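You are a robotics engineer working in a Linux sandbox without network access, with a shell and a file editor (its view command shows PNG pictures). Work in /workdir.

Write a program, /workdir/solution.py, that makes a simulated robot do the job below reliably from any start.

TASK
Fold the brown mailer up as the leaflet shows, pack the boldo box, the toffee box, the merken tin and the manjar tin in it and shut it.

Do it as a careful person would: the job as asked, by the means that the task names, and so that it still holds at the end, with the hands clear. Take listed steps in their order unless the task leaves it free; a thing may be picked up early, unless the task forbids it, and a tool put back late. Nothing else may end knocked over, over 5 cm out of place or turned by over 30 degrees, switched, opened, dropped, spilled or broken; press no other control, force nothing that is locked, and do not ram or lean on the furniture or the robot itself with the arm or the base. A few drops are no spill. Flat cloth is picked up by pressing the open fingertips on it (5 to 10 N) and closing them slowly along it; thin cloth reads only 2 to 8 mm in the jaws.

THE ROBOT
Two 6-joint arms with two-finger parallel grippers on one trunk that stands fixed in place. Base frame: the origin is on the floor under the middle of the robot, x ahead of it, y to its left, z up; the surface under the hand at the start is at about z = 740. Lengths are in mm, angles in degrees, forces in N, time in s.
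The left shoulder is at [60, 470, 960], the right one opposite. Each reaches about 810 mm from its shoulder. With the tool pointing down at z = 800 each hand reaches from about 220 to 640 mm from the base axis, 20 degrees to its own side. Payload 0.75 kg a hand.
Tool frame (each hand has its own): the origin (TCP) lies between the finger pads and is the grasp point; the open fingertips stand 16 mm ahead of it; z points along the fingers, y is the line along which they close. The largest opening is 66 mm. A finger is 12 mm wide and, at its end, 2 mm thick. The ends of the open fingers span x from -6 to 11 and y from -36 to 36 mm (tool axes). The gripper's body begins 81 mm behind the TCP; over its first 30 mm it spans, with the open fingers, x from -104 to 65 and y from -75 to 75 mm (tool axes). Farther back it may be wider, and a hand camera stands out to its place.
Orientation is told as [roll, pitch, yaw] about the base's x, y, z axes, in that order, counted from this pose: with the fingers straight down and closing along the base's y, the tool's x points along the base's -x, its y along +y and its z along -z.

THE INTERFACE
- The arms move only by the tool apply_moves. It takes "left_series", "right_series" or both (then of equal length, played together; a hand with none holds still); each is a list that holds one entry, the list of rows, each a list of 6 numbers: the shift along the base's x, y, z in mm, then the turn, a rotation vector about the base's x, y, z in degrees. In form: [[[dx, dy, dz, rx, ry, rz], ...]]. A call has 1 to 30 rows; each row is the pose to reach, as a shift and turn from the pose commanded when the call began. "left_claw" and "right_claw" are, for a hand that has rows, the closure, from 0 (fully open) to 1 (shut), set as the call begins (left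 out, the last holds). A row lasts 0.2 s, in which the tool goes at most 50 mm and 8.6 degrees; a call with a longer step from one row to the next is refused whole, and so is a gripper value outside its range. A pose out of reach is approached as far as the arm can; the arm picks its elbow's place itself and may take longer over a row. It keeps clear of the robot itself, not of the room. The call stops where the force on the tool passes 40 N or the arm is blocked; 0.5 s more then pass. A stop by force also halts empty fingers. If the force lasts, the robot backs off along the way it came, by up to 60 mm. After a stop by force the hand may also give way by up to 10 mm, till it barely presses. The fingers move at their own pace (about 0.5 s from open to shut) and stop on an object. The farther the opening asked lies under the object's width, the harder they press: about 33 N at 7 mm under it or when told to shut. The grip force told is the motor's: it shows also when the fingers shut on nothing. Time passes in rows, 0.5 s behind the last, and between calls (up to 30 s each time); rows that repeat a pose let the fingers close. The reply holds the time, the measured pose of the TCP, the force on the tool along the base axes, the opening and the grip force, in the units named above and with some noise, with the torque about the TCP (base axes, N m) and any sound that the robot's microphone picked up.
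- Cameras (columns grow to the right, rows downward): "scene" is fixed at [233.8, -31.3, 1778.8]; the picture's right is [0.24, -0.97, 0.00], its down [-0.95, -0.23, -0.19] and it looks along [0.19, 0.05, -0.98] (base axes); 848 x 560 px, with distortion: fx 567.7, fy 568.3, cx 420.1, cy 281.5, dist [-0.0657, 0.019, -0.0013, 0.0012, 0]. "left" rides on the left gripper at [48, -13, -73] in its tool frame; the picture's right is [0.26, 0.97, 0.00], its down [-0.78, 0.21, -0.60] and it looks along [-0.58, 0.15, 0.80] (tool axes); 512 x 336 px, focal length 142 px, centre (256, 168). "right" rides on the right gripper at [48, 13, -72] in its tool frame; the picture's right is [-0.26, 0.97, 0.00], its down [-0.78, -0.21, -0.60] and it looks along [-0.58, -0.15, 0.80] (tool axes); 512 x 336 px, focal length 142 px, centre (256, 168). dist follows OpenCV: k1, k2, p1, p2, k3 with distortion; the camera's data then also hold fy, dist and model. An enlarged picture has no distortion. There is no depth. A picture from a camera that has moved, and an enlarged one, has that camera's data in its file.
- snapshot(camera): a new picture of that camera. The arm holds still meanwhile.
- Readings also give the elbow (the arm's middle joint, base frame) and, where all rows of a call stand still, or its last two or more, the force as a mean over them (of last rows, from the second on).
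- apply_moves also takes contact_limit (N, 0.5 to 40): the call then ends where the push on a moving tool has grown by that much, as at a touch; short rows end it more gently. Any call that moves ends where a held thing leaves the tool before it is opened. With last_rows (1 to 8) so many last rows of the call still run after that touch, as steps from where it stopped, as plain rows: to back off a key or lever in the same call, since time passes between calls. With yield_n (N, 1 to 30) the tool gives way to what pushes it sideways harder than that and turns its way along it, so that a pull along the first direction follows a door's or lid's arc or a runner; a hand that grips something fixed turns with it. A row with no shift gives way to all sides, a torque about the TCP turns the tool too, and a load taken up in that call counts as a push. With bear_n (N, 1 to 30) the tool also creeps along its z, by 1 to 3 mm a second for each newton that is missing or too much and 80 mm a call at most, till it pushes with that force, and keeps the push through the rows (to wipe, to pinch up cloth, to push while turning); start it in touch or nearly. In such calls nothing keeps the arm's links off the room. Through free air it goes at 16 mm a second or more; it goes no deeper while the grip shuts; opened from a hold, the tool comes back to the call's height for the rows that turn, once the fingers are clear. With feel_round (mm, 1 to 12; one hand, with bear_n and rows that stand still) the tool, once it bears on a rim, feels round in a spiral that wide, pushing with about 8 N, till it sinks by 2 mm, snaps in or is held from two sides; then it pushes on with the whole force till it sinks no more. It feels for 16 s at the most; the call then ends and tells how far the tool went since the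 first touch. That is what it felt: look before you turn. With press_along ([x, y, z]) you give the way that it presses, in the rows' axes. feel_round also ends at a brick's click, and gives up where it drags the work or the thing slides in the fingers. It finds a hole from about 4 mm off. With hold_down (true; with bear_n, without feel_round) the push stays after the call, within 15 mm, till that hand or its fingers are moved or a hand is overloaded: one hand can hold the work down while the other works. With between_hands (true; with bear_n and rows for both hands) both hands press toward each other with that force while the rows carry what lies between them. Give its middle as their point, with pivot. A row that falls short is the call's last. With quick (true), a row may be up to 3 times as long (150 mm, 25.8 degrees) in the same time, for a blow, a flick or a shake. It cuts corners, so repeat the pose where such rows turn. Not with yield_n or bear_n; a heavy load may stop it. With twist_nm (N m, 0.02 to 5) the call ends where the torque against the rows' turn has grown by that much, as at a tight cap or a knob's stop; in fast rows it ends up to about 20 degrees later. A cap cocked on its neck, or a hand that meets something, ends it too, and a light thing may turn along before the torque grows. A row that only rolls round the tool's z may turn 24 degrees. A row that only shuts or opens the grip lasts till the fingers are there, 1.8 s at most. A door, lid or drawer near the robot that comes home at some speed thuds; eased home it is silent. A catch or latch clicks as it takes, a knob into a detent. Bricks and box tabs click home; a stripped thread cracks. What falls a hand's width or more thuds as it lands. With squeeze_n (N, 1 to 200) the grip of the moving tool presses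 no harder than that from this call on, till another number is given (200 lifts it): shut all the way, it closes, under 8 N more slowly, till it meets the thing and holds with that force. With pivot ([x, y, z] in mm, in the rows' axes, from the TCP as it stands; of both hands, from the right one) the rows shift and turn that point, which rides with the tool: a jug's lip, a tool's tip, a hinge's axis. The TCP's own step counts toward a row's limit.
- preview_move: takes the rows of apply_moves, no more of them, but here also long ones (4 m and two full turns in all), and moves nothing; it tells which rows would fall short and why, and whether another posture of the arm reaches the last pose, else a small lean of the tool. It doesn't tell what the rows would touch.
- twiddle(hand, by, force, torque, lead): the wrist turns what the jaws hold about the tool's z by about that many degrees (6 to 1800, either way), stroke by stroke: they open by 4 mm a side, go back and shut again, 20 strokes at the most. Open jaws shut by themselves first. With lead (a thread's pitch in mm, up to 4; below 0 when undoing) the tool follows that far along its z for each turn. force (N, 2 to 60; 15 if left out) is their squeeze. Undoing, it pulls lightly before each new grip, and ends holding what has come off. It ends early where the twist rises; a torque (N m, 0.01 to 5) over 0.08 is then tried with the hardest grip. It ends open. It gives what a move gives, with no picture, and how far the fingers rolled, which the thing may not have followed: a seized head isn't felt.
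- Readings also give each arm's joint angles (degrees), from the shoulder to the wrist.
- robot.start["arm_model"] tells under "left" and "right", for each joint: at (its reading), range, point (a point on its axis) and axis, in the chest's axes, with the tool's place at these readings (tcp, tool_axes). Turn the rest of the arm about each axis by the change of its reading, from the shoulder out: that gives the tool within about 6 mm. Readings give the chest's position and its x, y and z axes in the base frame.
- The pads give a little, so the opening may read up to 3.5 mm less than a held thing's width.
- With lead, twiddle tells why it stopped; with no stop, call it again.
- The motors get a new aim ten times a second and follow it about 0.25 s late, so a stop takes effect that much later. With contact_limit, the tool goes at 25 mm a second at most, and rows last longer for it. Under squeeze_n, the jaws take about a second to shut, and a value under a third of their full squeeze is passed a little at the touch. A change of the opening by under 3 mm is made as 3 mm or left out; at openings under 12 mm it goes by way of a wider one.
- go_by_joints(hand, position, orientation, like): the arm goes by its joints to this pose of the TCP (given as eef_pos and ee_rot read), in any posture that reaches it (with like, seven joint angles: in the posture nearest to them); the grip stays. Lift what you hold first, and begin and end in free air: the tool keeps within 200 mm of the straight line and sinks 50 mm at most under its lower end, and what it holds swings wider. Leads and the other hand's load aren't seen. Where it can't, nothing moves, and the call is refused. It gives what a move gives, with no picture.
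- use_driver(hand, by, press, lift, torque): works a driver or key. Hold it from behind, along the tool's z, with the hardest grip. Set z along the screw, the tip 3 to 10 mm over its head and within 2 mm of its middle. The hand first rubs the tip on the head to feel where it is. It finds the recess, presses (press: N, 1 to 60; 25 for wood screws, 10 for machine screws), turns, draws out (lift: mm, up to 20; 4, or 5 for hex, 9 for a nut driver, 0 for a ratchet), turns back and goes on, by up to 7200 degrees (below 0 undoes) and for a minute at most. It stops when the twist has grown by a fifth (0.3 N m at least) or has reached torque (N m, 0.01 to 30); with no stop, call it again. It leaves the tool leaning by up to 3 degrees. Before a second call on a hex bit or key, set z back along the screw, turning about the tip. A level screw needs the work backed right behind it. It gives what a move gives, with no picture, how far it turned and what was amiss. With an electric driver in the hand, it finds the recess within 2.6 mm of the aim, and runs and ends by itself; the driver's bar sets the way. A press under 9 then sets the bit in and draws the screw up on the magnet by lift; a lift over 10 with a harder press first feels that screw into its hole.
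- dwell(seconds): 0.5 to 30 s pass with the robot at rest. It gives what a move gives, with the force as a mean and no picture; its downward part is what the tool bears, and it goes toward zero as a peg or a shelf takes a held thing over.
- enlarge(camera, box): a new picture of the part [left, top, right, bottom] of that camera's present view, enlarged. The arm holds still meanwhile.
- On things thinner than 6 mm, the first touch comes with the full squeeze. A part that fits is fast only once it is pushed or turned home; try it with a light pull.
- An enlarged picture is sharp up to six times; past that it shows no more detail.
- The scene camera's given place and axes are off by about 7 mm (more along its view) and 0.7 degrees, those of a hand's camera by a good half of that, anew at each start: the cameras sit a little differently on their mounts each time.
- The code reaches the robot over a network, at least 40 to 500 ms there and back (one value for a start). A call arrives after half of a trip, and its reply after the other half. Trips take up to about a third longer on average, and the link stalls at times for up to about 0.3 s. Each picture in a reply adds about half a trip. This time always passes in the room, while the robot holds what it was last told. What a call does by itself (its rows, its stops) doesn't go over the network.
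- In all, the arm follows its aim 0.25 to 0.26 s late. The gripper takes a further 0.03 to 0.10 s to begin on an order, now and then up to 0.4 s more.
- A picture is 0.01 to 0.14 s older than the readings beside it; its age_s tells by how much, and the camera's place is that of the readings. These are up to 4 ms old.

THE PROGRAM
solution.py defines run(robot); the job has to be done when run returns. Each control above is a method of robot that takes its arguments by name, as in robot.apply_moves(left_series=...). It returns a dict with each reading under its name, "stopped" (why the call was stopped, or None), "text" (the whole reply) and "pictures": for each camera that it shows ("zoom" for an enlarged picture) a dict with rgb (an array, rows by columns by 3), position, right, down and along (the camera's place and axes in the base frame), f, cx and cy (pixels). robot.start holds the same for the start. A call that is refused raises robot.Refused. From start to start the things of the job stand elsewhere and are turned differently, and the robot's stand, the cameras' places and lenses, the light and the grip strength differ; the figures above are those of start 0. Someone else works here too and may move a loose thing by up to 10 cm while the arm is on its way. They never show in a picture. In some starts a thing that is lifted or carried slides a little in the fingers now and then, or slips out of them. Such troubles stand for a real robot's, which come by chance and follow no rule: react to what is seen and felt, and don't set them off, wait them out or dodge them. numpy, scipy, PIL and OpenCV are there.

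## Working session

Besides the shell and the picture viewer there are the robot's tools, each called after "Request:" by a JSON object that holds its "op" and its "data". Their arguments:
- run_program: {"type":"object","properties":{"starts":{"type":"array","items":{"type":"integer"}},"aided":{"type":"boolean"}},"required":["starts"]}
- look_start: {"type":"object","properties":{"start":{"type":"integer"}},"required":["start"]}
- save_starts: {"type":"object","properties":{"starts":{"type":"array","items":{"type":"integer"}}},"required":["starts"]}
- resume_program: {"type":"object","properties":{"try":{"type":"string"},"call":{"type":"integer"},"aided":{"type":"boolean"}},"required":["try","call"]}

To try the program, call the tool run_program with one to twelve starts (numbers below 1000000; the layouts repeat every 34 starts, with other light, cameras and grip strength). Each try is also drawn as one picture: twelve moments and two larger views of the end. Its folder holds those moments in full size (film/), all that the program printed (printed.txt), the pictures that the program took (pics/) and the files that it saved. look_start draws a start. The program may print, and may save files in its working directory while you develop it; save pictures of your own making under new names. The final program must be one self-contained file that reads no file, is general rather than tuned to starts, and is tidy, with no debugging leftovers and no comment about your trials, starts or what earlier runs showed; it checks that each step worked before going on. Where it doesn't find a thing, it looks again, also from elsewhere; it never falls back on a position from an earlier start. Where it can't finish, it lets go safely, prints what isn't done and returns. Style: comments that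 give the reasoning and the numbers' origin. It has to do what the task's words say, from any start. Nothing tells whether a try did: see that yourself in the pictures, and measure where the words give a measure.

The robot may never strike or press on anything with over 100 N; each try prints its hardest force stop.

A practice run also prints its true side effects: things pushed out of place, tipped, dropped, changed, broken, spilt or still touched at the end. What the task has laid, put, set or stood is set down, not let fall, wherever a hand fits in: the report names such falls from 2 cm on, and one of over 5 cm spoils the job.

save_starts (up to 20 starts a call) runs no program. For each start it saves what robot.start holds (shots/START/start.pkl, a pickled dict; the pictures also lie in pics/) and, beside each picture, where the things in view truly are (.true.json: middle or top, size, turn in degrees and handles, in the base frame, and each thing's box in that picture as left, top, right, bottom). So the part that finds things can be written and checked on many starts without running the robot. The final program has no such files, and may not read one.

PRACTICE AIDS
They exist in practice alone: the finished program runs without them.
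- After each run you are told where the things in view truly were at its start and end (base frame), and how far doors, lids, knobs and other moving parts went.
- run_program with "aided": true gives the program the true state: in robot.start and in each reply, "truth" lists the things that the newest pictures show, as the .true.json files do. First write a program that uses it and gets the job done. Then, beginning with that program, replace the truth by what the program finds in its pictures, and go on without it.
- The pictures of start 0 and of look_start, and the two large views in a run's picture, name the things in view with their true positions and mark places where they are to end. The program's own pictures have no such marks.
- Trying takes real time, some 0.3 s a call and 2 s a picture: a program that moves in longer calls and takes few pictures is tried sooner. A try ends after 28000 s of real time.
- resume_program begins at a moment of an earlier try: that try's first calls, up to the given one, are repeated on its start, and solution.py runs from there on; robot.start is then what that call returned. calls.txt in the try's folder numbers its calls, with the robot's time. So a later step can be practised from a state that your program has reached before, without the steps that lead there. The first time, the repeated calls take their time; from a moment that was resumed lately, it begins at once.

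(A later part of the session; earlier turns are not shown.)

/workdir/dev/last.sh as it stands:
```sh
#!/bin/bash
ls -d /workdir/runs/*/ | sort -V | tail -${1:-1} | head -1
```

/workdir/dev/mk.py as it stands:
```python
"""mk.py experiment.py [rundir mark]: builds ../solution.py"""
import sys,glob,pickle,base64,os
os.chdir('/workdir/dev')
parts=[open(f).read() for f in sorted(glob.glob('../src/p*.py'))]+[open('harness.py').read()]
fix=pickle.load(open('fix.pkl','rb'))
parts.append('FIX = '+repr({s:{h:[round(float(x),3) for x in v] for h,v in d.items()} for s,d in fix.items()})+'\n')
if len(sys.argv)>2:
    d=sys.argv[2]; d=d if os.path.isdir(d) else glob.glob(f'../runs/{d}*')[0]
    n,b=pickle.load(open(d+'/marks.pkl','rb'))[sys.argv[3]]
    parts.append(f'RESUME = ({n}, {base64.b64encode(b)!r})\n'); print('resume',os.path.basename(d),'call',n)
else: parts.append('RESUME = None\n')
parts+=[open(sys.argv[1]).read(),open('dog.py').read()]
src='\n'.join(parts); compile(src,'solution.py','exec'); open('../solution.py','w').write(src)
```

```bash
cd /workdir/dev; for f in x0 x1 x2 x3 x4 e21 e22 e23 e27 harness dog; do echo "#### $f"; cat $f.py; done; cat b.sh lg.sh
```

```text
#### x0
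def lean(m, az, tilt, s):
    """tool for the hand of side s; az: direction the fingers point to, in the mailer's axes; jaws close in the plane of the tilt"""
    return tool(m.yaw + az, tilt, -90 * s)
def finger(point, R, width, outward):
    return point - R[:, 1] * np.sign(R[:, 1] @ outward) * width / 2
SNAP = set(); STRICT = True
HAND = {1: 'left', -1: 'right'}
def mover(rig):
    def go(tag, ways, speed=100, flip=False, **k):
        if tag in ('over', 'above', 'pin above'):
            for h, w in ways.items(): rig.travel(h, *w[0][:2], flip)
        r = rig.move(ways, speed, **k); keep = LAST['r']
        if tag in SNAP: rig.robot.snapshot(camera='scene')
        LAST['r'] = keep; m = truth_mailer()
        log(f'[{CALLS[0]}]', tag, *[f"{h[0]} {m.own(rig.arm[h].tip)} e {rig.arm[h].tip - rig.arm[h].aim[0]} F {np.round(rig.arm[h].force).astype(int)} w{rig.arm[h].width:.0f}" for h in ways],
            *[f"(o {np.round(a.force).astype(int)})" for h, a in rig.arm.items() if h not in ways and a.tip[2] < 810], '|', m.origin[:2], m.yaw, TRUTH['brown mailer']['tilt'], ' '.join(f'{short(k)}={v:.0f}' for k, v in m.folds.items() if abs(v) > 1.5))
        if r and 'force' in r and STRICT: raise Failed(r)
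        return r
    go.rig = rig
    return go
#### x1
def low(R, width=0):
    return 8 * abs(R[2, 0]) + (width / 2 + 2) * abs(R[2, 1])
def hold(go, m, H, u, v, R, force=15):
    go('above', {H: [(m.at(u, v, 30), R)]}, 200, claw={H: 1}, free=True)
    go('hold', {H: [(m.at(u, v, CARD + low(R)), None), (None, None, -force * Z)]}, 60)
class Flap:
    def __init__(s, hinge, out, L, R): s.hinge, s.out, s.L, s.R = hinge, out, L, R
    def pad(s, h, z, push=np.zeros(3)):
        return (finger(s.hinge + h * s.out + (z + 8 * abs(s.R[2, 0])) * Z, s.R, 66, s.out), s.R, push)
    def arc(s, th, f=8, d=0):
        c, n = np.cos(np.radians(th)), np.sin(np.radians(th))
        return s.pad(s.L * c + 1.4 * n, 1.4 + s.L * n - 1.4 * c - d, -f * (c * s.out + n * Z))
    def where(s, arm):
        p = arm.tip + arm.R[:, 1] * np.sign(arm.R[:, 1] @ s.out) * 33 - s.hinge; h, z = p @ s.out, p[2] - 8 * abs(s.R[2, 0]); return f'(r {np.hypot(h, z - 1.4) - s.L:.1f} z {z:.1f} a {np.degrees(np.arctan2(z, h)):.0f})'
def padlift(rig, go, flaps, top=42, F=8):
    def each(f): return {h: f(k) for h, k in flaps.items()}
    def where(): log('   at', *[k.where(rig.arm[h]) for h, k in flaps.items()])
    go('above', each(lambda k: [k.pad(k.L + 3, 40)]), 200, claw=each(lambda k: 0), free=list(flaps))
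    go('pre', each(lambda k: [k.pad(k.L + 3, 10)]), free=list(flaps))
    go('touch', each(lambda k: [k.pad(k.L + 3, 0), k.pad(k.L + 3, 0, -5 * Z)]), 40); where()
    go('push', each(lambda k: [k.pad(k.L, 0, -6 * Z - 5 * k.out), k.pad(k.L, 0, -6 * Z - F * k.out)]), 40); where()
    if STEP:
        for t in (0, 4, 8, 14, 20, 30, 40, top + 8): go(f'lift{t}', each(lambda k: [k.arc(t, F)]), 40); where()
    else: go('lift', each(lambda k: [k.arc(t, F) for t in np.arange(0, top + 11, 4)]), 40, hold=3); where()
    go('off', each(lambda k: [k.arc(top, F), k.arc(top - 8, 5), k.arc(top - 16, 2), k.pad(k.L + 7, k.L * 0.35), k.pad(k.L + 7, 5)]), 40)
STEP = False
def begin(robot):
    rig = Rig(robot); c = TRUTH['brown mailer']['centre']; n = {313: 20, 358: 23, 333: 14}[int(c[0])]
    for h in HANDS:
        a = rig.arm[h]; a.fix = np.array(FIX[n][h]); a.read(robot.start); a.restart()
    rig.move({h: [(vec(330, 250 * s, 900), DOWN)] for h, s in SIDE.items()}, 200, free=True)
    rig.picture('scene')
    return rig
#### x2
def edgeroll(rig, go, h, P, o, L, R0, th0, tops, S=15, N=16, b=5, wait=0, release=True, pin=None):
    """P: point on the crease at the table; o: outward; L: crease to edge"""
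    a = cross(o, Z); c, n = np.cos(np.radians(th0)), np.sin(np.radians(th0))
    edge = L * c + 1.4 * n; w0 = min(66, edge + b + 3.5 + 8 * n); pre = -3.5 if th0 < 5 else 0
    B = P - (b + 1) * o + (CARD + 7 * abs(R0[2, 0]) + (1.2 if pre else 0)) * Z
    def pose(r, w, push=0, up=0, slip=0):
        T = rot(a, r); return (B + slip * o + T @ ((w / 2 + 1) * o + up * Z), T @ R0, -push * Z)
    go('over', {h: [pose(pre, w0, 0, 90)]}, 200, claw={h: 1 - w0 / 66}, squeeze_n=200)
    go('above', {h: [pose(pre, w0, 0, 20 + L * n)]}, 150, free=[h])
    go('pre', {h: [pose(pre, w0, 0, 8)]}, 60, free=[h])
    go('down', {h: [pose(pre, w0), pose(pre, w0, N)]}, 40)
    w = edge + b - 2
    go('shut', {h: [pose(pre, w, N, 0, 1)]}, 40, claw={h: 1 - (edge - 7) / 66}, squeeze_n=S, hold=5)
    if pre: B = B - 1.2 * Z
    for r in tops:
        w = rig.arm[h].width + 2; slip = np.clip(edge + b - w, 0, b)
        if go(f'roll{r}', {h: [pose(x, w, N, 0, slip) for x in np.linspace(pre, r, 5)[1:]]}, 60): break
        pre = r
        log('      T', LAST['r'][h + '_wrist_torque'], 'rot err', rvec(rig.arm[h].R @ rig.arm[h].aim[1].T))
    if pin: pin()
    if wait: rig.take(rig.robot.dwell(seconds=wait))
    if release:
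        back = (0.57 if wait else 0.5) * (th0 + pre) - th0 + 2
        w = rig.arm[h].width + 2; slip = np.clip(edge + b - w, 0, b)
        go('back', {h: [pose(x, w, N, 0, slip) for x in np.linspace(pre, back, 5)[1:]] + [pose(back, w, 6, 0, slip)]}, 60)
        w1 = min(66, w + 3)
        go('open', {h: [pose(back, w1, 0, 1, slip)]}, 60, claw={h: 1 - w1 / 66}, hold=3)
        go('up', {h: [pose(back, w1, 0, 70, slip)]}, 100)
    return pose
def faceroll(rig, go, h, P, o, L, R0, th0, tops, r=15, N=10, wait=0):
    a = cross(o, Z); H = P + 1.4 * Z; c, n = np.cos(np.radians(th0)), np.sin(np.radians(th0))
    def pose(th, push=0, up=0):
        T = rot(a, th - 90); return (H + T @ ((r + up) * Z), T @ R0, -push * Z)
    w0 = min(66, (L - r) * c + 26); mid = (L + r) / 2 * c
    go('over', {h: [(H + mid * o + 95 * Z, R0)]}, 200, claw={h: 1 - w0 / 66}, squeeze_n=200, free=[h])
    go('down', {h: [(H + mid * o + r * Z, R0)]}, 80, free=[h])
    go('shut', {h: [pose(90)]}, 25, claw={h: 1}, hold=4)
    th = 90
    for t in tops:
        if go(f'roll{t}', {h: [pose(x, N) for x in np.linspace(th, t, 5)[1:]]}, 60): break
        th = t; log('      T', LAST['r'][h + '_wrist_torque'], 'rot err', rvec(rig.arm[h].R @ rig.arm[h].aim[1].T))
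    for _ in range(int(np.ceil(wait / 30))): rig.take(rig.robot.dwell(seconds=min(wait, 30)))
    go('held', {h: [pose(th, N)]})
    go('back', {h: [pose(x, N) for x in np.linspace(th, 88, 6)[1:]] + [pose(88)]}, 60)
    go('open', {h: [pose(85)]}, 60, claw={h: 1 - 24 / 66}, hold=3)
    go('up', {h: [pose(85, 0, 70)]}, 100)
def drag(rig, go, m, goal, N=8, u=-15):
    def ways(f): return {h: f(s) for h, s in SIDE.items()}
    def P(k, s, z, push=0):
        d = goal.at(u, 148 * s) - m.at(u, 148 * s)
        return (k.at(u, 148 * s, z), tool(k.yaw - 90 * s, 13, 180), push * (0.35 * d / max(15, np.linalg.norm(d)) * (k is not m) - Z))
    go('above', ways(lambda s: [(m.at(u, 200 * s, 150), P(m, s, 0)[1]), P(m, s, 70), P(m, s, 15)]), 200, claw=ways(lambda s: 1), free=True)
    go('press', ways(lambda s: [P(m, s, CARD + 2), P(m, s, CARD + 2, N)]), 50)
    mids = [Mailer(m.origin + k * (goal.origin - m.origin), m.yaw + k * (goal.yaw - m.yaw)) for k in np.linspace(0, 1, 7)[1:]]
    for k in mids[1::2]: go('drag', ways(lambda s: [P(k, s, CARD + 2, N)]), 50)
    for _ in range(3):
        miss = {h: (P(goal, s, 0)[0] - rig.arm[h].tip) * (1, 1, 0) for h, s in SIDE.items()}
        if max(np.linalg.norm(d) for d in miss.values()) < 3: break
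        go('more', {h: [(rig.arm[h].aim[0] + 0.8 * miss[h], None, rig.arm[h].push)] for h in HANDS}, 30)
    if 'DRY' in globals(): TRUTH['brown mailer'].update(centre=list(goal.origin), yaw=goal.yaw - 90)
    go('up', {h: [(rig.arm[h].tip, None), (rig.arm[h].tip + 90 * Z + goal.along(0, 30 * s), None)] for h, s in SIDE.items()}, 80)
def sideroll(rig, go, s, e, tops, tau=33, v=131, r=36, N=6, wait=0, entry=47, pin=None, unpin=None, S=200):
    m = truth_mailer(); flip = e > 0; arm = rig.arm[HAND[s]]
    h = HAND[s]; a = cross(m.along(e, 0), Z); H = m.at(e * FRONT, s * v, 1.4); R0 = rot(m.along(1, 0), -s * tau) @ tool(m.yaw, 0, 90 * s if flip else -90 * s)
    def pose(th, push=0, back=0):
        T = rot(a, th - 90); return (H + T @ (r * Z - back * R0[:, 2]), T @ R0, -push * Z)
    go('over', {h: [pose(70, 0, 110), pose(entry + 8, 0, 70)]}, 200, flip, claw={h: 0}, squeeze_n=S, free=[h])
    if pin: pin()
    go('pre', {h: [pose(entry + 4, 0, 35)]}, 60, free=[h])
    go('in', {h: [pose(entry + 2, 0, 10), pose(entry)]}, 40)
    go('half', {h: [pose(entry + 2)]}, 25, claw={h: 0.55}, hold=4)
    go('shut', {h: [pose(entry + 4)]}, 25, claw={h: 1}, hold=6)
    go('rise', {h: [pose(entry + 10, N)]}, 40)
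    if unpin: unpin()
    th = entry + 10
    for t in tops:
        if go(f'roll{t}', {h: [pose(x, N) for x in np.linspace(th, t, 5)[1:]]}, 60): break
        th = t; log('      T', LAST['r'][h + '_wrist_torque'], 'rot err', rvec(arm.R @ arm.aim[1].T), arm.q)
    for _ in range(int(np.ceil(wait / 30))): rig.take(rig.robot.dwell(seconds=min(wait, 30)))
    go('held', {h: [pose(th, N)]})
    go('back', {h: [pose(x, N) for x in np.linspace(th, 84, 8)[1:]] + [pose(84)]}, 60)
    go('open', {h: [pose(82)]}, 60, claw={h: 1 - 36 / 66}, hold=3)
    go('out', {h: [pose(82, 0, 50), (pose(82, 0, 110)[0] + m.along(0, 30 * s), None)]}, 100)
def park(go, h): go.rig.park(h)

def pin(go, s, u=0, v=85, force=10, tilt=20):
    m = truth_mailer(); R = tool(m.yaw - 90 * s, tilt, 180); H = HAND[s]
    go('pin above', {H: [(m.at(u, s * v + s * 30, 110), R), (m.at(u, s * v, 15), R)]}, 200, claw={H: 1}, free=True)
    go('pin', {H: [(m.at(u, s * v, CARD + low(R)), None), (None, None, -force * Z)]}, 60)
def unpin(rig, go, s):
    a = rig.arm[HAND[s]]; go('unpin', {HAND[s]: [(None, None), (a.aim[0] - 120 * a.R[:, 2], None)]}, 120)
#### x3
def earlift(rig, go, s, e, top=20):
    m = truth_mailer(); h = HAND[s]
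    pin(go, -s, u=70 if e > 0 else -50, v=60, force=14)
    padlift(rig, go, {h: Flap(m.at(80 * e, EAR * s), m.along(0, s), 51.2, lean(m, -90 * s, 8, s))}, top=top, F=7)
    go('clear', {h: [(rig.arm[h].aim[0] + 70 * Z, None)]})
def earroll(rig, go, s, e, tau, v, top=54, S=20, N=10, wait=0, pin=None):
    m = truth_mailer(); h = HAND[s]; arm = rig.arm[h]; o = m.along(e, 0); a = cross(o, Z); name = 'back' if e > 0 else 'front'
    R0 = rot(m.along(1, 0), -s * tau) @ tool(m.yaw, 0, 90 * s if tau < 20 else -90 * s); H = m.at(e * FRONT, s * v, 1.4)
    ear = f'{h} {name} ear'; p0, p1 = [(m.on(ear, e * u, s * v) - H) @ o for u in (59.5, 111)]
    mid, w0 = (p0 + p1) / 2, min(66, p1 - p0 + 14); z = 1.4 + 7 * abs(R0[2, 0])
    def pose(r, push=0, up=0): T = rot(a, r); return (H + T @ (mid * o + z * Z + up * -R0[:, 2]), T @ R0, -push * Z)
    go('over', {h: [pose(0, 0, 90)]}, 200, claw={h: 1 - w0 / 66}, squeeze_n=200, free=[h])
    go('pre', {h: [pose(0, 0, 10)]}, 80, free=[h])
    go('down', {h: [pose(0, 0, 1)]}, 40)
    go('shut', {h: [pose(0, 0, 1)]}, 40, claw={h: 1 - (p1 - p0 - 14) / 66}, squeeze_n=S, hold=5); log('      grip', LAST['r'][h + '_grip_force'], 'edge', p0, p1)
    r0 = 0
    for r in (10, top):
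        if go(f'roll{r}', {h: [pose(x, N) for x in np.linspace(r0, r, 5)]}, 60): break
        r0 = r; log('      grip', LAST['r'][h + '_grip_force'], 'rot err', rvec(arm.R @ arm.aim[1].T))
    if pin: pin()
    if wait: rig.take(rig.robot.dwell(seconds=wait))
    th0 = m.folds[name]; back = 0.55 * (th0 + r0) - th0 + 8
    go('back', {h: [pose(x, N) for x in np.linspace(r0, back, 5)[1:]] + [pose(back, N)]}, 60)
    w1 = min(66, arm.width + 7)
    go('open', {h: [pose(back, 4)]}, 60, claw={h: 1 - w1 / 66}, hold=3)
    go('up1', {h: [pose(back, 0, 12)]}, 60)
    go('up', {h: [pose(back, 0, 70), (pose(back, 0, 70)[0] + 30 * Z, R0)]}, 100)
#### x4
def earpush(rig, go, s, e, top=145, wait=29, spin=90, az=(25, -20), rad=37, z0=(24, 16), tilt=48, wall=88):
    m = truth_mailer(); h = HAND[s]; name = 'back' if e > 0 else 'front'; ear = f'{h} {name} ear'; a0, w0 = m.folds[ear], m.folds[name]
    def pose(al, off=0, back=0):
        k = m.but({ear: al, name: np.interp(al, (a0, a0 + 25), (w0, wall))}); Q, t = k.frame(ear); n = -Q[:, 2]
        R = tool(m.yaw - s * (90 + e * np.interp(al, (0, 140), az)), tilt, spin * s)
        return (k.on(ear, e * (FRONT + np.interp(al, (80, 135), z0)), s * (EAR + rad), -CARD / 2) + n * (7 * abs(n @ R[:, 0]) + 2 * abs(n @ R[:, 1]) + off) - back * R[:, 2], R)
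    go('over', {h: [pose(a0, 10, 110), pose(a0, 10, 45)]}, 200, claw={h: 1}, free=[h])
    go('near', {h: [pose(a0, 8)]}, 60, free=[h])
    al = a0
    for t in (45, 90, top):
        go(f'ear{t}', {h: [pose(x) for x in np.linspace(al, t, 5)]}, 50); al = t
    rig.take(rig.robot.dwell(seconds=wait)); go('held', {h: [pose(al)]})
    z0 = (z0[1] - 3,) * 2
    go('back', {h: [pose(x) for x in np.linspace(al, 85, 6)] + [pose(75, 4)]}, 120)
    go('out', {h: [pose(75, 4, 100)]}, 120)
def precrease(rig, go, s, top=165, wait=20, F=8):
    m = truth_mailer(); h = HAND[s]; out = m.along(0, s); R = lean(m, -90 * s, 8, -s)
    def pad(p, push=np.zeros(3)): return (finger(p, R, 66, out), R, push)
    def arc(g, off=0):
        k = m.but({h + ' outer': 0, h + ' top': g / 2, h + ' inner': g / 2}); Q, t = k.frame(h + ' inner')
        d = np.interp(g, (55, 90), (0, 14))
        return pad(k.on(h + ' inner', -5, s * (INNER_END - d), -CARD / 2 - off), -np.interp(g, (45, 75), (F, 0)) * s * Q[:, 1])
    E = m.at(-5, s * INNER_END)
    go('above', {h: [pad(E + 3 * out + 90 * Z), pad(E + 3 * out + 40 * Z)]}, 200, claw={h: 0}, free=[h])
    go('pre', {h: [pad(E + 3 * out + 10 * Z)]}, free=[h])
    go('touch', {h: [pad(E + 3 * out), pad(E + 3 * out, -5 * Z)]}, 40)
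    go('push', {h: [pad(E, -6 * Z - 5 * out), pad(E, -6 * Z - F * out)]}, 40)
    g = 0
    for t in (24, 55, 90, 130, top):
        go(f'arc{t}', {h: [arc(x) for x in np.linspace(g, t, 7)]}, 40); g = t
    rig.take(rig.robot.dwell(seconds=wait))
    go('back', {h: [arc(x) for x in np.linspace(top, 105, 6)] + [arc(92, 4)]}, 50)
    go('up', {h: [(arc(92, 4)[0] + 60 * Z, R)]}, 100)
def servo(go, h, tag, way, along, n=3, tol=0.8, most=16, **k):
    """way ends at a pose; the push along the given directions is trimmed till the tip is there"""
    arm = go.rig.arm[h]; r = go(tag + '.', {h: way}, 40, **k)
    for _ in range(n):
        miss = sum(d * (d @ (arm.aim[0] - arm.tip)) for d in along)
        if r or np.linalg.norm(miss) < tol: break
        push = arm.push + 1.0 * miss; push *= min(1, most / np.linalg.norm(push))
        r = go(tag + '.', {h: [(None, None, push)]}, 40)
    go.rig.robot.snapshot(camera='scene'); log('   ', tag, 'push', truth_mailer().own(arm.push + truth_mailer().origin)); go(tag, {h: [(None, None, arm.push)]})
    return r
def scoop(rig, go, s, top=84, W=44, u=-14, wait=20):
    m = truth_mailer(); h = HAND[s]; out = m.along(0, s)
    def pad(p, push=np.zeros(3), tilt=52, w=W): R = lean(m, -90 * s, tilt, -s); return (finger(p, R, w, out), R, push)
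    def arc(th, off=0):
        k = m.but({h + ' outer': th}); Q, t = k.frame(h + ' outer')
        return pad(k.on(h + ' outer', u, s * (TOP - 5), -CARD / 2 - off), np.zeros(3), np.interp(th, (45, 88), (52, 35)))
    E = m.at(u, s * TOP, 4)
    go('above', {h: [pad(E + 45 * out + 90 * Z), pad(E + 42 * out + 30 * Z)]}, 200, True, claw={h: 1 - W / 66}, free=[h])
    go('pre', {h: [pad(E + 40 * out + 2 * Z)]}, free=[h])
    go('push', {h: [pad(E + 3 * out)]}, 40)
    go('out45', {h: [arc(x) for x in np.linspace(10, 45, 8)]}, 40)
    go('out', {h: [arc(x) for x in np.linspace(45, top + 4, 8)]}, 40)
    rig.take(rig.robot.dwell(seconds=wait))
    go('out', {h: [arc(x) for x in np.linspace(top, 40, 8)] + [arc(38, 5)]}, 60)
def rollin(rig, go, s, t2=11, top=89, W=44, u=-14):
    m = truth_mailer(); h = HAND[s]; out = m.along(0, s); arm = rig.arm[h]; t0 = m.folds[h + ' outer']
    def pad(p, push=np.zeros(3), tilt=52, w=W): R = lean(m, -90 * s, tilt, -s); return (finger(p, R, w, out), R, push)
    def arc(th, d=16, off=0):
        k = m.but({h + ' outer': th})
        return pad(k.on(h + ' outer', u, s * (TOP - d), -CARD / 2 - off), -np.interp(th, (t0, 85), (0, 3)) * out, np.interp(th, (45, 88), (52, 35)))
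    go('in', {h: [arc(t0, 0, 6), arc(t0, 17, 4)]}, 40)
    servo(go, h, 'out', [arc(x) for x in np.linspace(t0, top, 8)], [out], tol=1.5)
    P = lambda d: m.at(u, s * (OUTER + 1.4 + (90 - top) * np.interp(d, (20, 40), (1, 0))), 60.3 - d)
    side = lambda: out * (out @ arm.push)
    servo(go, h, 'untilt', [pad(P(20), side(), t2)], [out])
    go('w40', {h: [pad(P(34), 0 * out, t2, 40)]}, 40, claw={h: 1 - 40 / 66}, hold=2)
    servo(go, h, 'deep', [pad(P(54), 0 * out, t2, 34)], [Z], claw={h: 1 - 34 / 66}, hold=2, tol=2)
    go('w24', {h: [pad(P(54), arm.push, t2, 24)]}, 40, claw={h: 1 - 24 / 66}, hold=3)
    unpin(rig, go, -s); mark('w24', rig)
    go('w0', {h: [(arm.tip + 6 * out, None)]}, 40, claw={h: 1}, hold=6)
    go('w0', {h: [(None, None)]}, 40, hold=10)
    go('open', {h: [(arm.tip, arm.R)]}, 40, claw={h: max(0, 1 - (arm.width + 16) / 66)}, hold=3)
    go("up", {h: [(arm.tip - 100 * arm.R[:, 2], None)]}, 80)
def earpress(rig, go, s, F=14, top=95, a=34, tilt=46):
    """hand of side s rights both walls by its own side's ears"""
    m = truth_mailer(); h = HAND[s]; arm = rig.arm[h]; R = tool(m.yaw - 90 * s, tilt, 0)
    def spots(k): return [k.on(f'{h} {n} ear', e * np.interp(a, (27, 51), (111, 97)), s * (EAR + a)) for n, e in (('front', -1), ('back', 1))]
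    def pose(k, up=0, push=0): p = spots(k); return ((p[0] + p[1]) / 2 + up * Z + 6 * R[:, 2] + 9.3 * R[:, 0] * np.sign(R[2, 0]), R, -push * Z)
    def claw(k): p = spots(k); return {h: np.clip(1 - (np.linalg.norm(p[0] - p[1]) - 2) / 66, 0, 1)}
    log('   spots', *[m.own(p) for p in spots(m)])
    go('over', {h: [pose(m, 70), pose(m, 12)]}, 150, claw=claw(m), free=[h], squeeze_n=200)
    go('on', {h: [pose(m), pose(m, 0, F)]}, 40)
    for t in (1 / 3, 2 / 3, 1):
        k = m.but({n: m.folds[n] + t * (top - m.folds[n]) for n in ('front', 'back')})
        go('right', {h: [pose(k, 0, F)]}, 40, claw=claw(k), hold=3)
def squeeze(rig, go, s, steps=((22, 42), (32, 36), (40, 24), (46, 0))):
    m = truth_mailer(); h = HAND[s]; out = m.along(0, s); arm = rig.arm[h]; R = lean(m, -90 * s, 0, -s)
    def pad(d, w, off=0, push=0): return (finger(m.at(-5, s * (OUTER + 1.4 + off), 60.3 - d), R, w, out), R, -push * Z)
    go('over', {h: [pad(-60, 52, 12), pad(-15, 52, 12)]}, 150, claw={h: 1 - 52 / 66}, free=[h], squeeze_n=200)
    go('down', {h: [pad(12, 52, 10), pad(14, 52, 3)]}, 40)
    for d, w in steps:
        go('squeeze', {h: [pad(d, max(w, 9))]}, 40, claw={h: 1 - w / 66}, hold=3)
    for _ in range(2): go('squeeze', {h: [pad(46, 9)]}, 40, hold=10)
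    go('open', {h: [pad(46, 9)]}, 40, claw={h: 1 - 26 / 66}, hold=3)
    go('up', {h: [pad(-50, 9)]}, 80)
def shift(rig, go, s, goal, v=60):
    m = truth_mailer(); h = HAND[s]
    def pose(k, back=0):
        R = rot(cross(k.along(-1, 0), Z), m.folds['front'] - 90) @ rot(k.along(1, 0), -s * 8) @ tool(k.yaw, 0, 90 * s)
        R = rot(R[:, 2], 0) @ R
        return (Mailer(k.origin, k.yaw, m.folds).on('front', -FRONT - 30, s * v) - back * R[:, 2], R)
    go('over', {h: [pose(m, 90), pose(m, 40)]}, 150, claw={h: 1 - 24 / 66}, free=[h], squeeze_n=200)
    go('down', {h: [pose(m)]}, 80, free=[h])
    go('grip', {h: [pose(m)]}, claw={h: 1}, hold=4)
    go('slide', {h: [pose(goal)]}, 40, free=[h]); rig.settle([h])
    if 'DRY' in globals(): TRUTH['brown mailer'].update(centre=list(goal.origin), yaw=goal.yaw - 90)
    go('open', {h: [pose(goal)]}, claw={h: 1 - 24 / 66}, hold=3)
    go('up', {h: [pose(goal, 90)]})
#### e21
LIMIT = 900
@guarded
def run(robot):
    rig = restore(robot); go = mover(rig); m = truth_mailer()
    for a in rig.arm.values(): a.wrist = a.tcp_axes.T @ (a.tcp - a.points[4]) + TIP
    s = 1; e = 1; SNAP.update(('shut', 'half', 'out', 'held'))
    drag(rig, go, m, Mailer((280, 30, 740), -2))
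    earlift(rig, go, s, e, 45); unpin(rig, go, -s)
    earroll(rig, go, s, e, -5, 124, 58, wait=15, pin=lambda: pin(go, -s, u=15))
    mark('r', rig)
    sideroll(rig, go, s, e, (90, 120, 141), wait=29, unpin=lambda: (unpin(rig, go, -s), park(go, HAND[-s])))
    mark('back', rig)
    zoom(rig, m.at(0, 0, 50), 200)
#### e22
LIMIT = 900
@guarded
def run(robot):
    rig = restore(robot); go = mover(rig); m = truth_mailer()
    s = 1; e = -1; SNAP.update(('shut', 'half', 'out', 'held'))
    drag(rig, go, m, Mailer((385, 15, 740), -9), u=-12)
    earlift(rig, go, s, e, 45); unpin(rig, go, -s)
    earroll(rig, go, s, e, 25, 120, 54, wait=15, pin=lambda: pin(go, -s, u=-25, v=70))
    mark('r', rig)
    sideroll(rig, go, s, e, (90, 120, 140), tau=37, v=128, wait=29, unpin=lambda: (unpin(rig, go, -s), park(go, HAND[-s])))
    mark('front', rig)
    zoom(rig, m.at(0, 0, 50), 200)
#### e23
LIMIT = 900
@guarded
def run(robot):
    rig = restore(robot); go = mover(rig); m = truth_mailer()
    s = 1; SNAP.update(('held', 'out', 'ear45', 'ear90'))
    pin(go, -s, u=-10, v=10, force=14, tilt=25)
    earpush(rig, go, s, 1); mark('be', rig)
    earpush(rig, go, s, -1, az=(25, 0)); mark('fe', rig)
    zoom(rig, m.at(0, 60, 50), 120)
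#### e27
LIMIT = 900
@guarded
def run(robot):
    rig = restore(robot); go = mover(rig); m = truth_mailer()
    SNAP.update(['out', 'out45', 'in', 'on', 'right', 'squeeze', 'open', 'up', 'w40', 'w24', 'w16', 'w0'])
    rollin(rig, go, 1)
    mark('in', rig); park(go, 'left'); park(go, 'right'); zoom(rig, m.at(0, 60, 30), 80); go('up', {'left': [(None, None)]})
#### harness

# ---------------------------------------------------------------- practice harness
import pickle, base64, traceback, builtins
np.set_printoptions(precision=1, suppress=True, linewidth=220)
_log = open('log.txt', 'w')
def log(*a): builtins.print(*a, file=_log, flush=True)
TRUTH = {}; CALLS = [0]; MARKS = {}; LAST = {}
SHORT = {'left': 'L', 'right': 'R', 'front': 'f', 'back': 'b', 'outer': 'out', 'inner': 'in', 'wall': '', 'lid wing': 'wing', ' flap': '', ' ': ''}
def short(k):
    for a, b in SHORT.items(): k = k.replace(a, b)
    return k
def note_truth(r):
    for t in r.get('truth') or []: TRUTH[t['name'].replace('brown mailer ', '')] = dict(t, call=CALLS[0])
def angles(tag=''):
    if 'brown mailer' not in TRUTH: return
    m = TRUTH['brown mailer']
    log('   >>', tag, m['centre'], m['yaw'] + 90, 'tilt', m['tilt'], ' '.join(f"{short(k)}={t['now']:.0f}" for k, t in sorted(TRUTH.items()) if abs(t.get('now', 0)) > 0.9))
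def show(rig, tag, hs=HANDS, M=None):
    f = (lambda p: p) if M is None else M
    log(f"[{CALLS[0]}] {tag}", *[f"| {h[0]} {f(rig.arm[h].tip)} err {rig.arm[h].tip - rig.arm[h].aim[0]} F {np.round(rig.arm[h].force).astype(int)} w {rig.arm[h].width:.1f}" for h in hs])
class Logged:
    def __init__(s, robot): s._r = robot; s.start = robot.start; s.Refused = robot.Refused; note_truth(robot.start)
    def __getattr__(s, k):
        f = getattr(s._r, k)
        def g(*a, **kw):
            r = f(*a, **kw); CALLS[0] += 1; note_truth(r); LAST['r'] = r
            extra = [l for l in r['text'].split('\n') if l and not l.startswith(('t:', 'stops so far', 'left_', 'right_', 'chest', 'left joints', 'right joints', 'truth', 'picture'))]
            if extra and k not in ('snapshot', 'enlarge'): log(f'   ![{CALLS[0]}]', ' / '.join(extra)[:300])
            return r
        return g
def _flat(o):
    if isinstance(o, Logged) or type(o).__name__ == 'Watched': return ('@robot',)
    if globals().get(type(o).__name__) is type(o): return ('@obj', id(o), type(o).__name__, _flat(o.__dict__))
    if type(o) is dict: return {k: _flat(v) for k, v in o.items()}
    if type(o) in (list, tuple): return type(o)(_flat(v) for v in o)
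    return o
def _build(o, robot, seen):
    if type(o) is tuple and o and isinstance(o[0], str) and o[0] == '@robot': return robot
    if type(o) is tuple and o and isinstance(o[0], str) and o[0] == '@obj':
        if o[1] not in seen:
            c = globals()[o[2]]; seen[o[1]] = x = c.__new__(c); x.__dict__.update(_build(o[3], robot, seen))
        return seen[o[1]]
    if type(o) is dict: return {k: _build(v, robot, seen) for k, v in o.items()}
    if type(o) in (list, tuple): return type(o)(_build(v, robot, seen) for v in o)
    return o
def mark(name, obj):
    """state to resume from"""
    sc = {k: v for k, v in LAST.get('scene', {}).items() if k != 'rgb'}
    MARKS[name] = (CALLS[0], pickle.dumps((_flat(obj), TRUTH, sc)))
    pickle.dump(MARKS, open('marks.pkl', 'wb')); log(f'--- mark {name} at call {CALLS[0]}')
def restore(robot):
    CALLS[0] = RESUME[0]; obj, truth, sc = pickle.loads(base64.b64decode(RESUME[1]))
    TRUTH.update(truth); note_truth(robot.start); LAST['scene'] = sc
    out = _build(obj, robot, {})
    for h, a in getattr(out, 'rig', out).arm.items():
        a.wrist = a.tcp_axes.T @ (a.tcp - a.points[4]) + TIP; a.parked = a.solve(a.chain, vec(330, 380 * SIDE[h], 950), DOWN, a.zero)
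    return out
def zoom(rig, P, half=150):
    p = LAST.get('scene') or rig.robot.start['pictures'].get('scene') or rig.picture('scene'); LAST['scene'] = p
    d = np.array(P) - p['position']; z = d @ p['along']
    c = vec(p['cx'] + p['f'] * (d @ p['right']) / z, p['cy'] + p['f'] * (d @ p['down']) / z); w = half * p['f'] / z
    return rig.take(rig.robot.enlarge(camera='scene', box=[int(c[0] - 1.5 * w), int(c[1] - w), int(c[0] + 1.5 * w), int(c[1] + w)]))['pictures']['zoom']
def true_frame():
    m = TRUTH['brown mailer']; return vec(*m['centre'][:2], 740), rot(Z, m['yaw'] + 90)
def M(u, v, z=0.):
    o, R = true_frame(); return o + R @ vec(u, v, z)
def Mi(p):
    o, R = true_frame(); return R.T @ (p - o)
def guarded(f):
    def run(robot):
        try: f(Logged(robot))
        except Exception: log(traceback.format_exc()[-900:]); builtins.print('EXC', traceback.format_exc()[-200:])
    return run
def truth_mailer():
    m = TRUTH['brown mailer']; f = {}
    for k, t in TRUTH.items():
        if 'now' in t:
            n = k.replace(' wall top', ' top').replace(' wall', '').replace('lid wing', 'wing').replace(' flap', ''); f[n] = t['now']
    out = Mailer([*m['centre'][:2], 740], m['yaw'] + 90, f)
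    for name, e, kids in (('back', 1, ('lid', 'left lid wing', 'right lid wing', 'left back ear', 'right back ear')), ('front', -1, ('left front ear', 'right front ear'))):
        age = TRUTH.get(name + ' wall', {}).get('call', -1)
        for k in kids:
            t = TRUTH.get(k)
            if t and t.get('call', -1) > age and abs(t['now']) < 12 and abs(f.get('lid', 0)) < 3:
                p = out.own(np.array(t['centre'])); age = t['call']; out.folds[name] = np.degrees(np.arctan2(p[2] - 1.4, e * p[0] - FRONT))
    return out
#### dog

import threading as _th, os as _os, sys as _sys, time as _time, faulthandler as _fh
_inner_run = run
def run(robot):
    """practice only: end the process if it computes for 120 s without a call, or runs past the limit"""
    beat = [_time.time()]; t0 = _time.time()
    class Watched:
        def __getattr__(s, k):
            f = getattr(robot, k)
            if k in ('start', 'Refused'): return f
            def g(*a, **kw):
                beat[0] = None
                try: return f(*a, **kw)
                finally: beat[0] = _time.time()
            return g
    def dog():
        while True:
            _time.sleep(2); b = beat[0]
            if (b and _time.time() - b > 120) or _time.time() - t0 > globals().get('LIMIT', 900):
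                _fh.dump_traceback(file=open('dog.txt', 'w')); _os._exit(3)
    _th.Thread(target=dog, daemon=True).start()
    _inner_run(Watched())
#!/bin/bash
# b.sh eNN run mark
cd /workdir/dev; cat x[0-9].py $1.py > _e.py; python3 mk.py _e.py $2 $3 && timeout 300 python3 dry.py
#!/bin/bash
# compact log of the last run; $1: extra sed
grep -v "[a-z0-9]\. [lr] \|over \|above\|   at\|park\|unpin" $(/workdir/dev/last.sh)/log.txt | sed 's/ e \[[^]]*\]//g; s/  */ /g; s/\[ /[/g; s/ \]/]/g' | cut -c1-190
```

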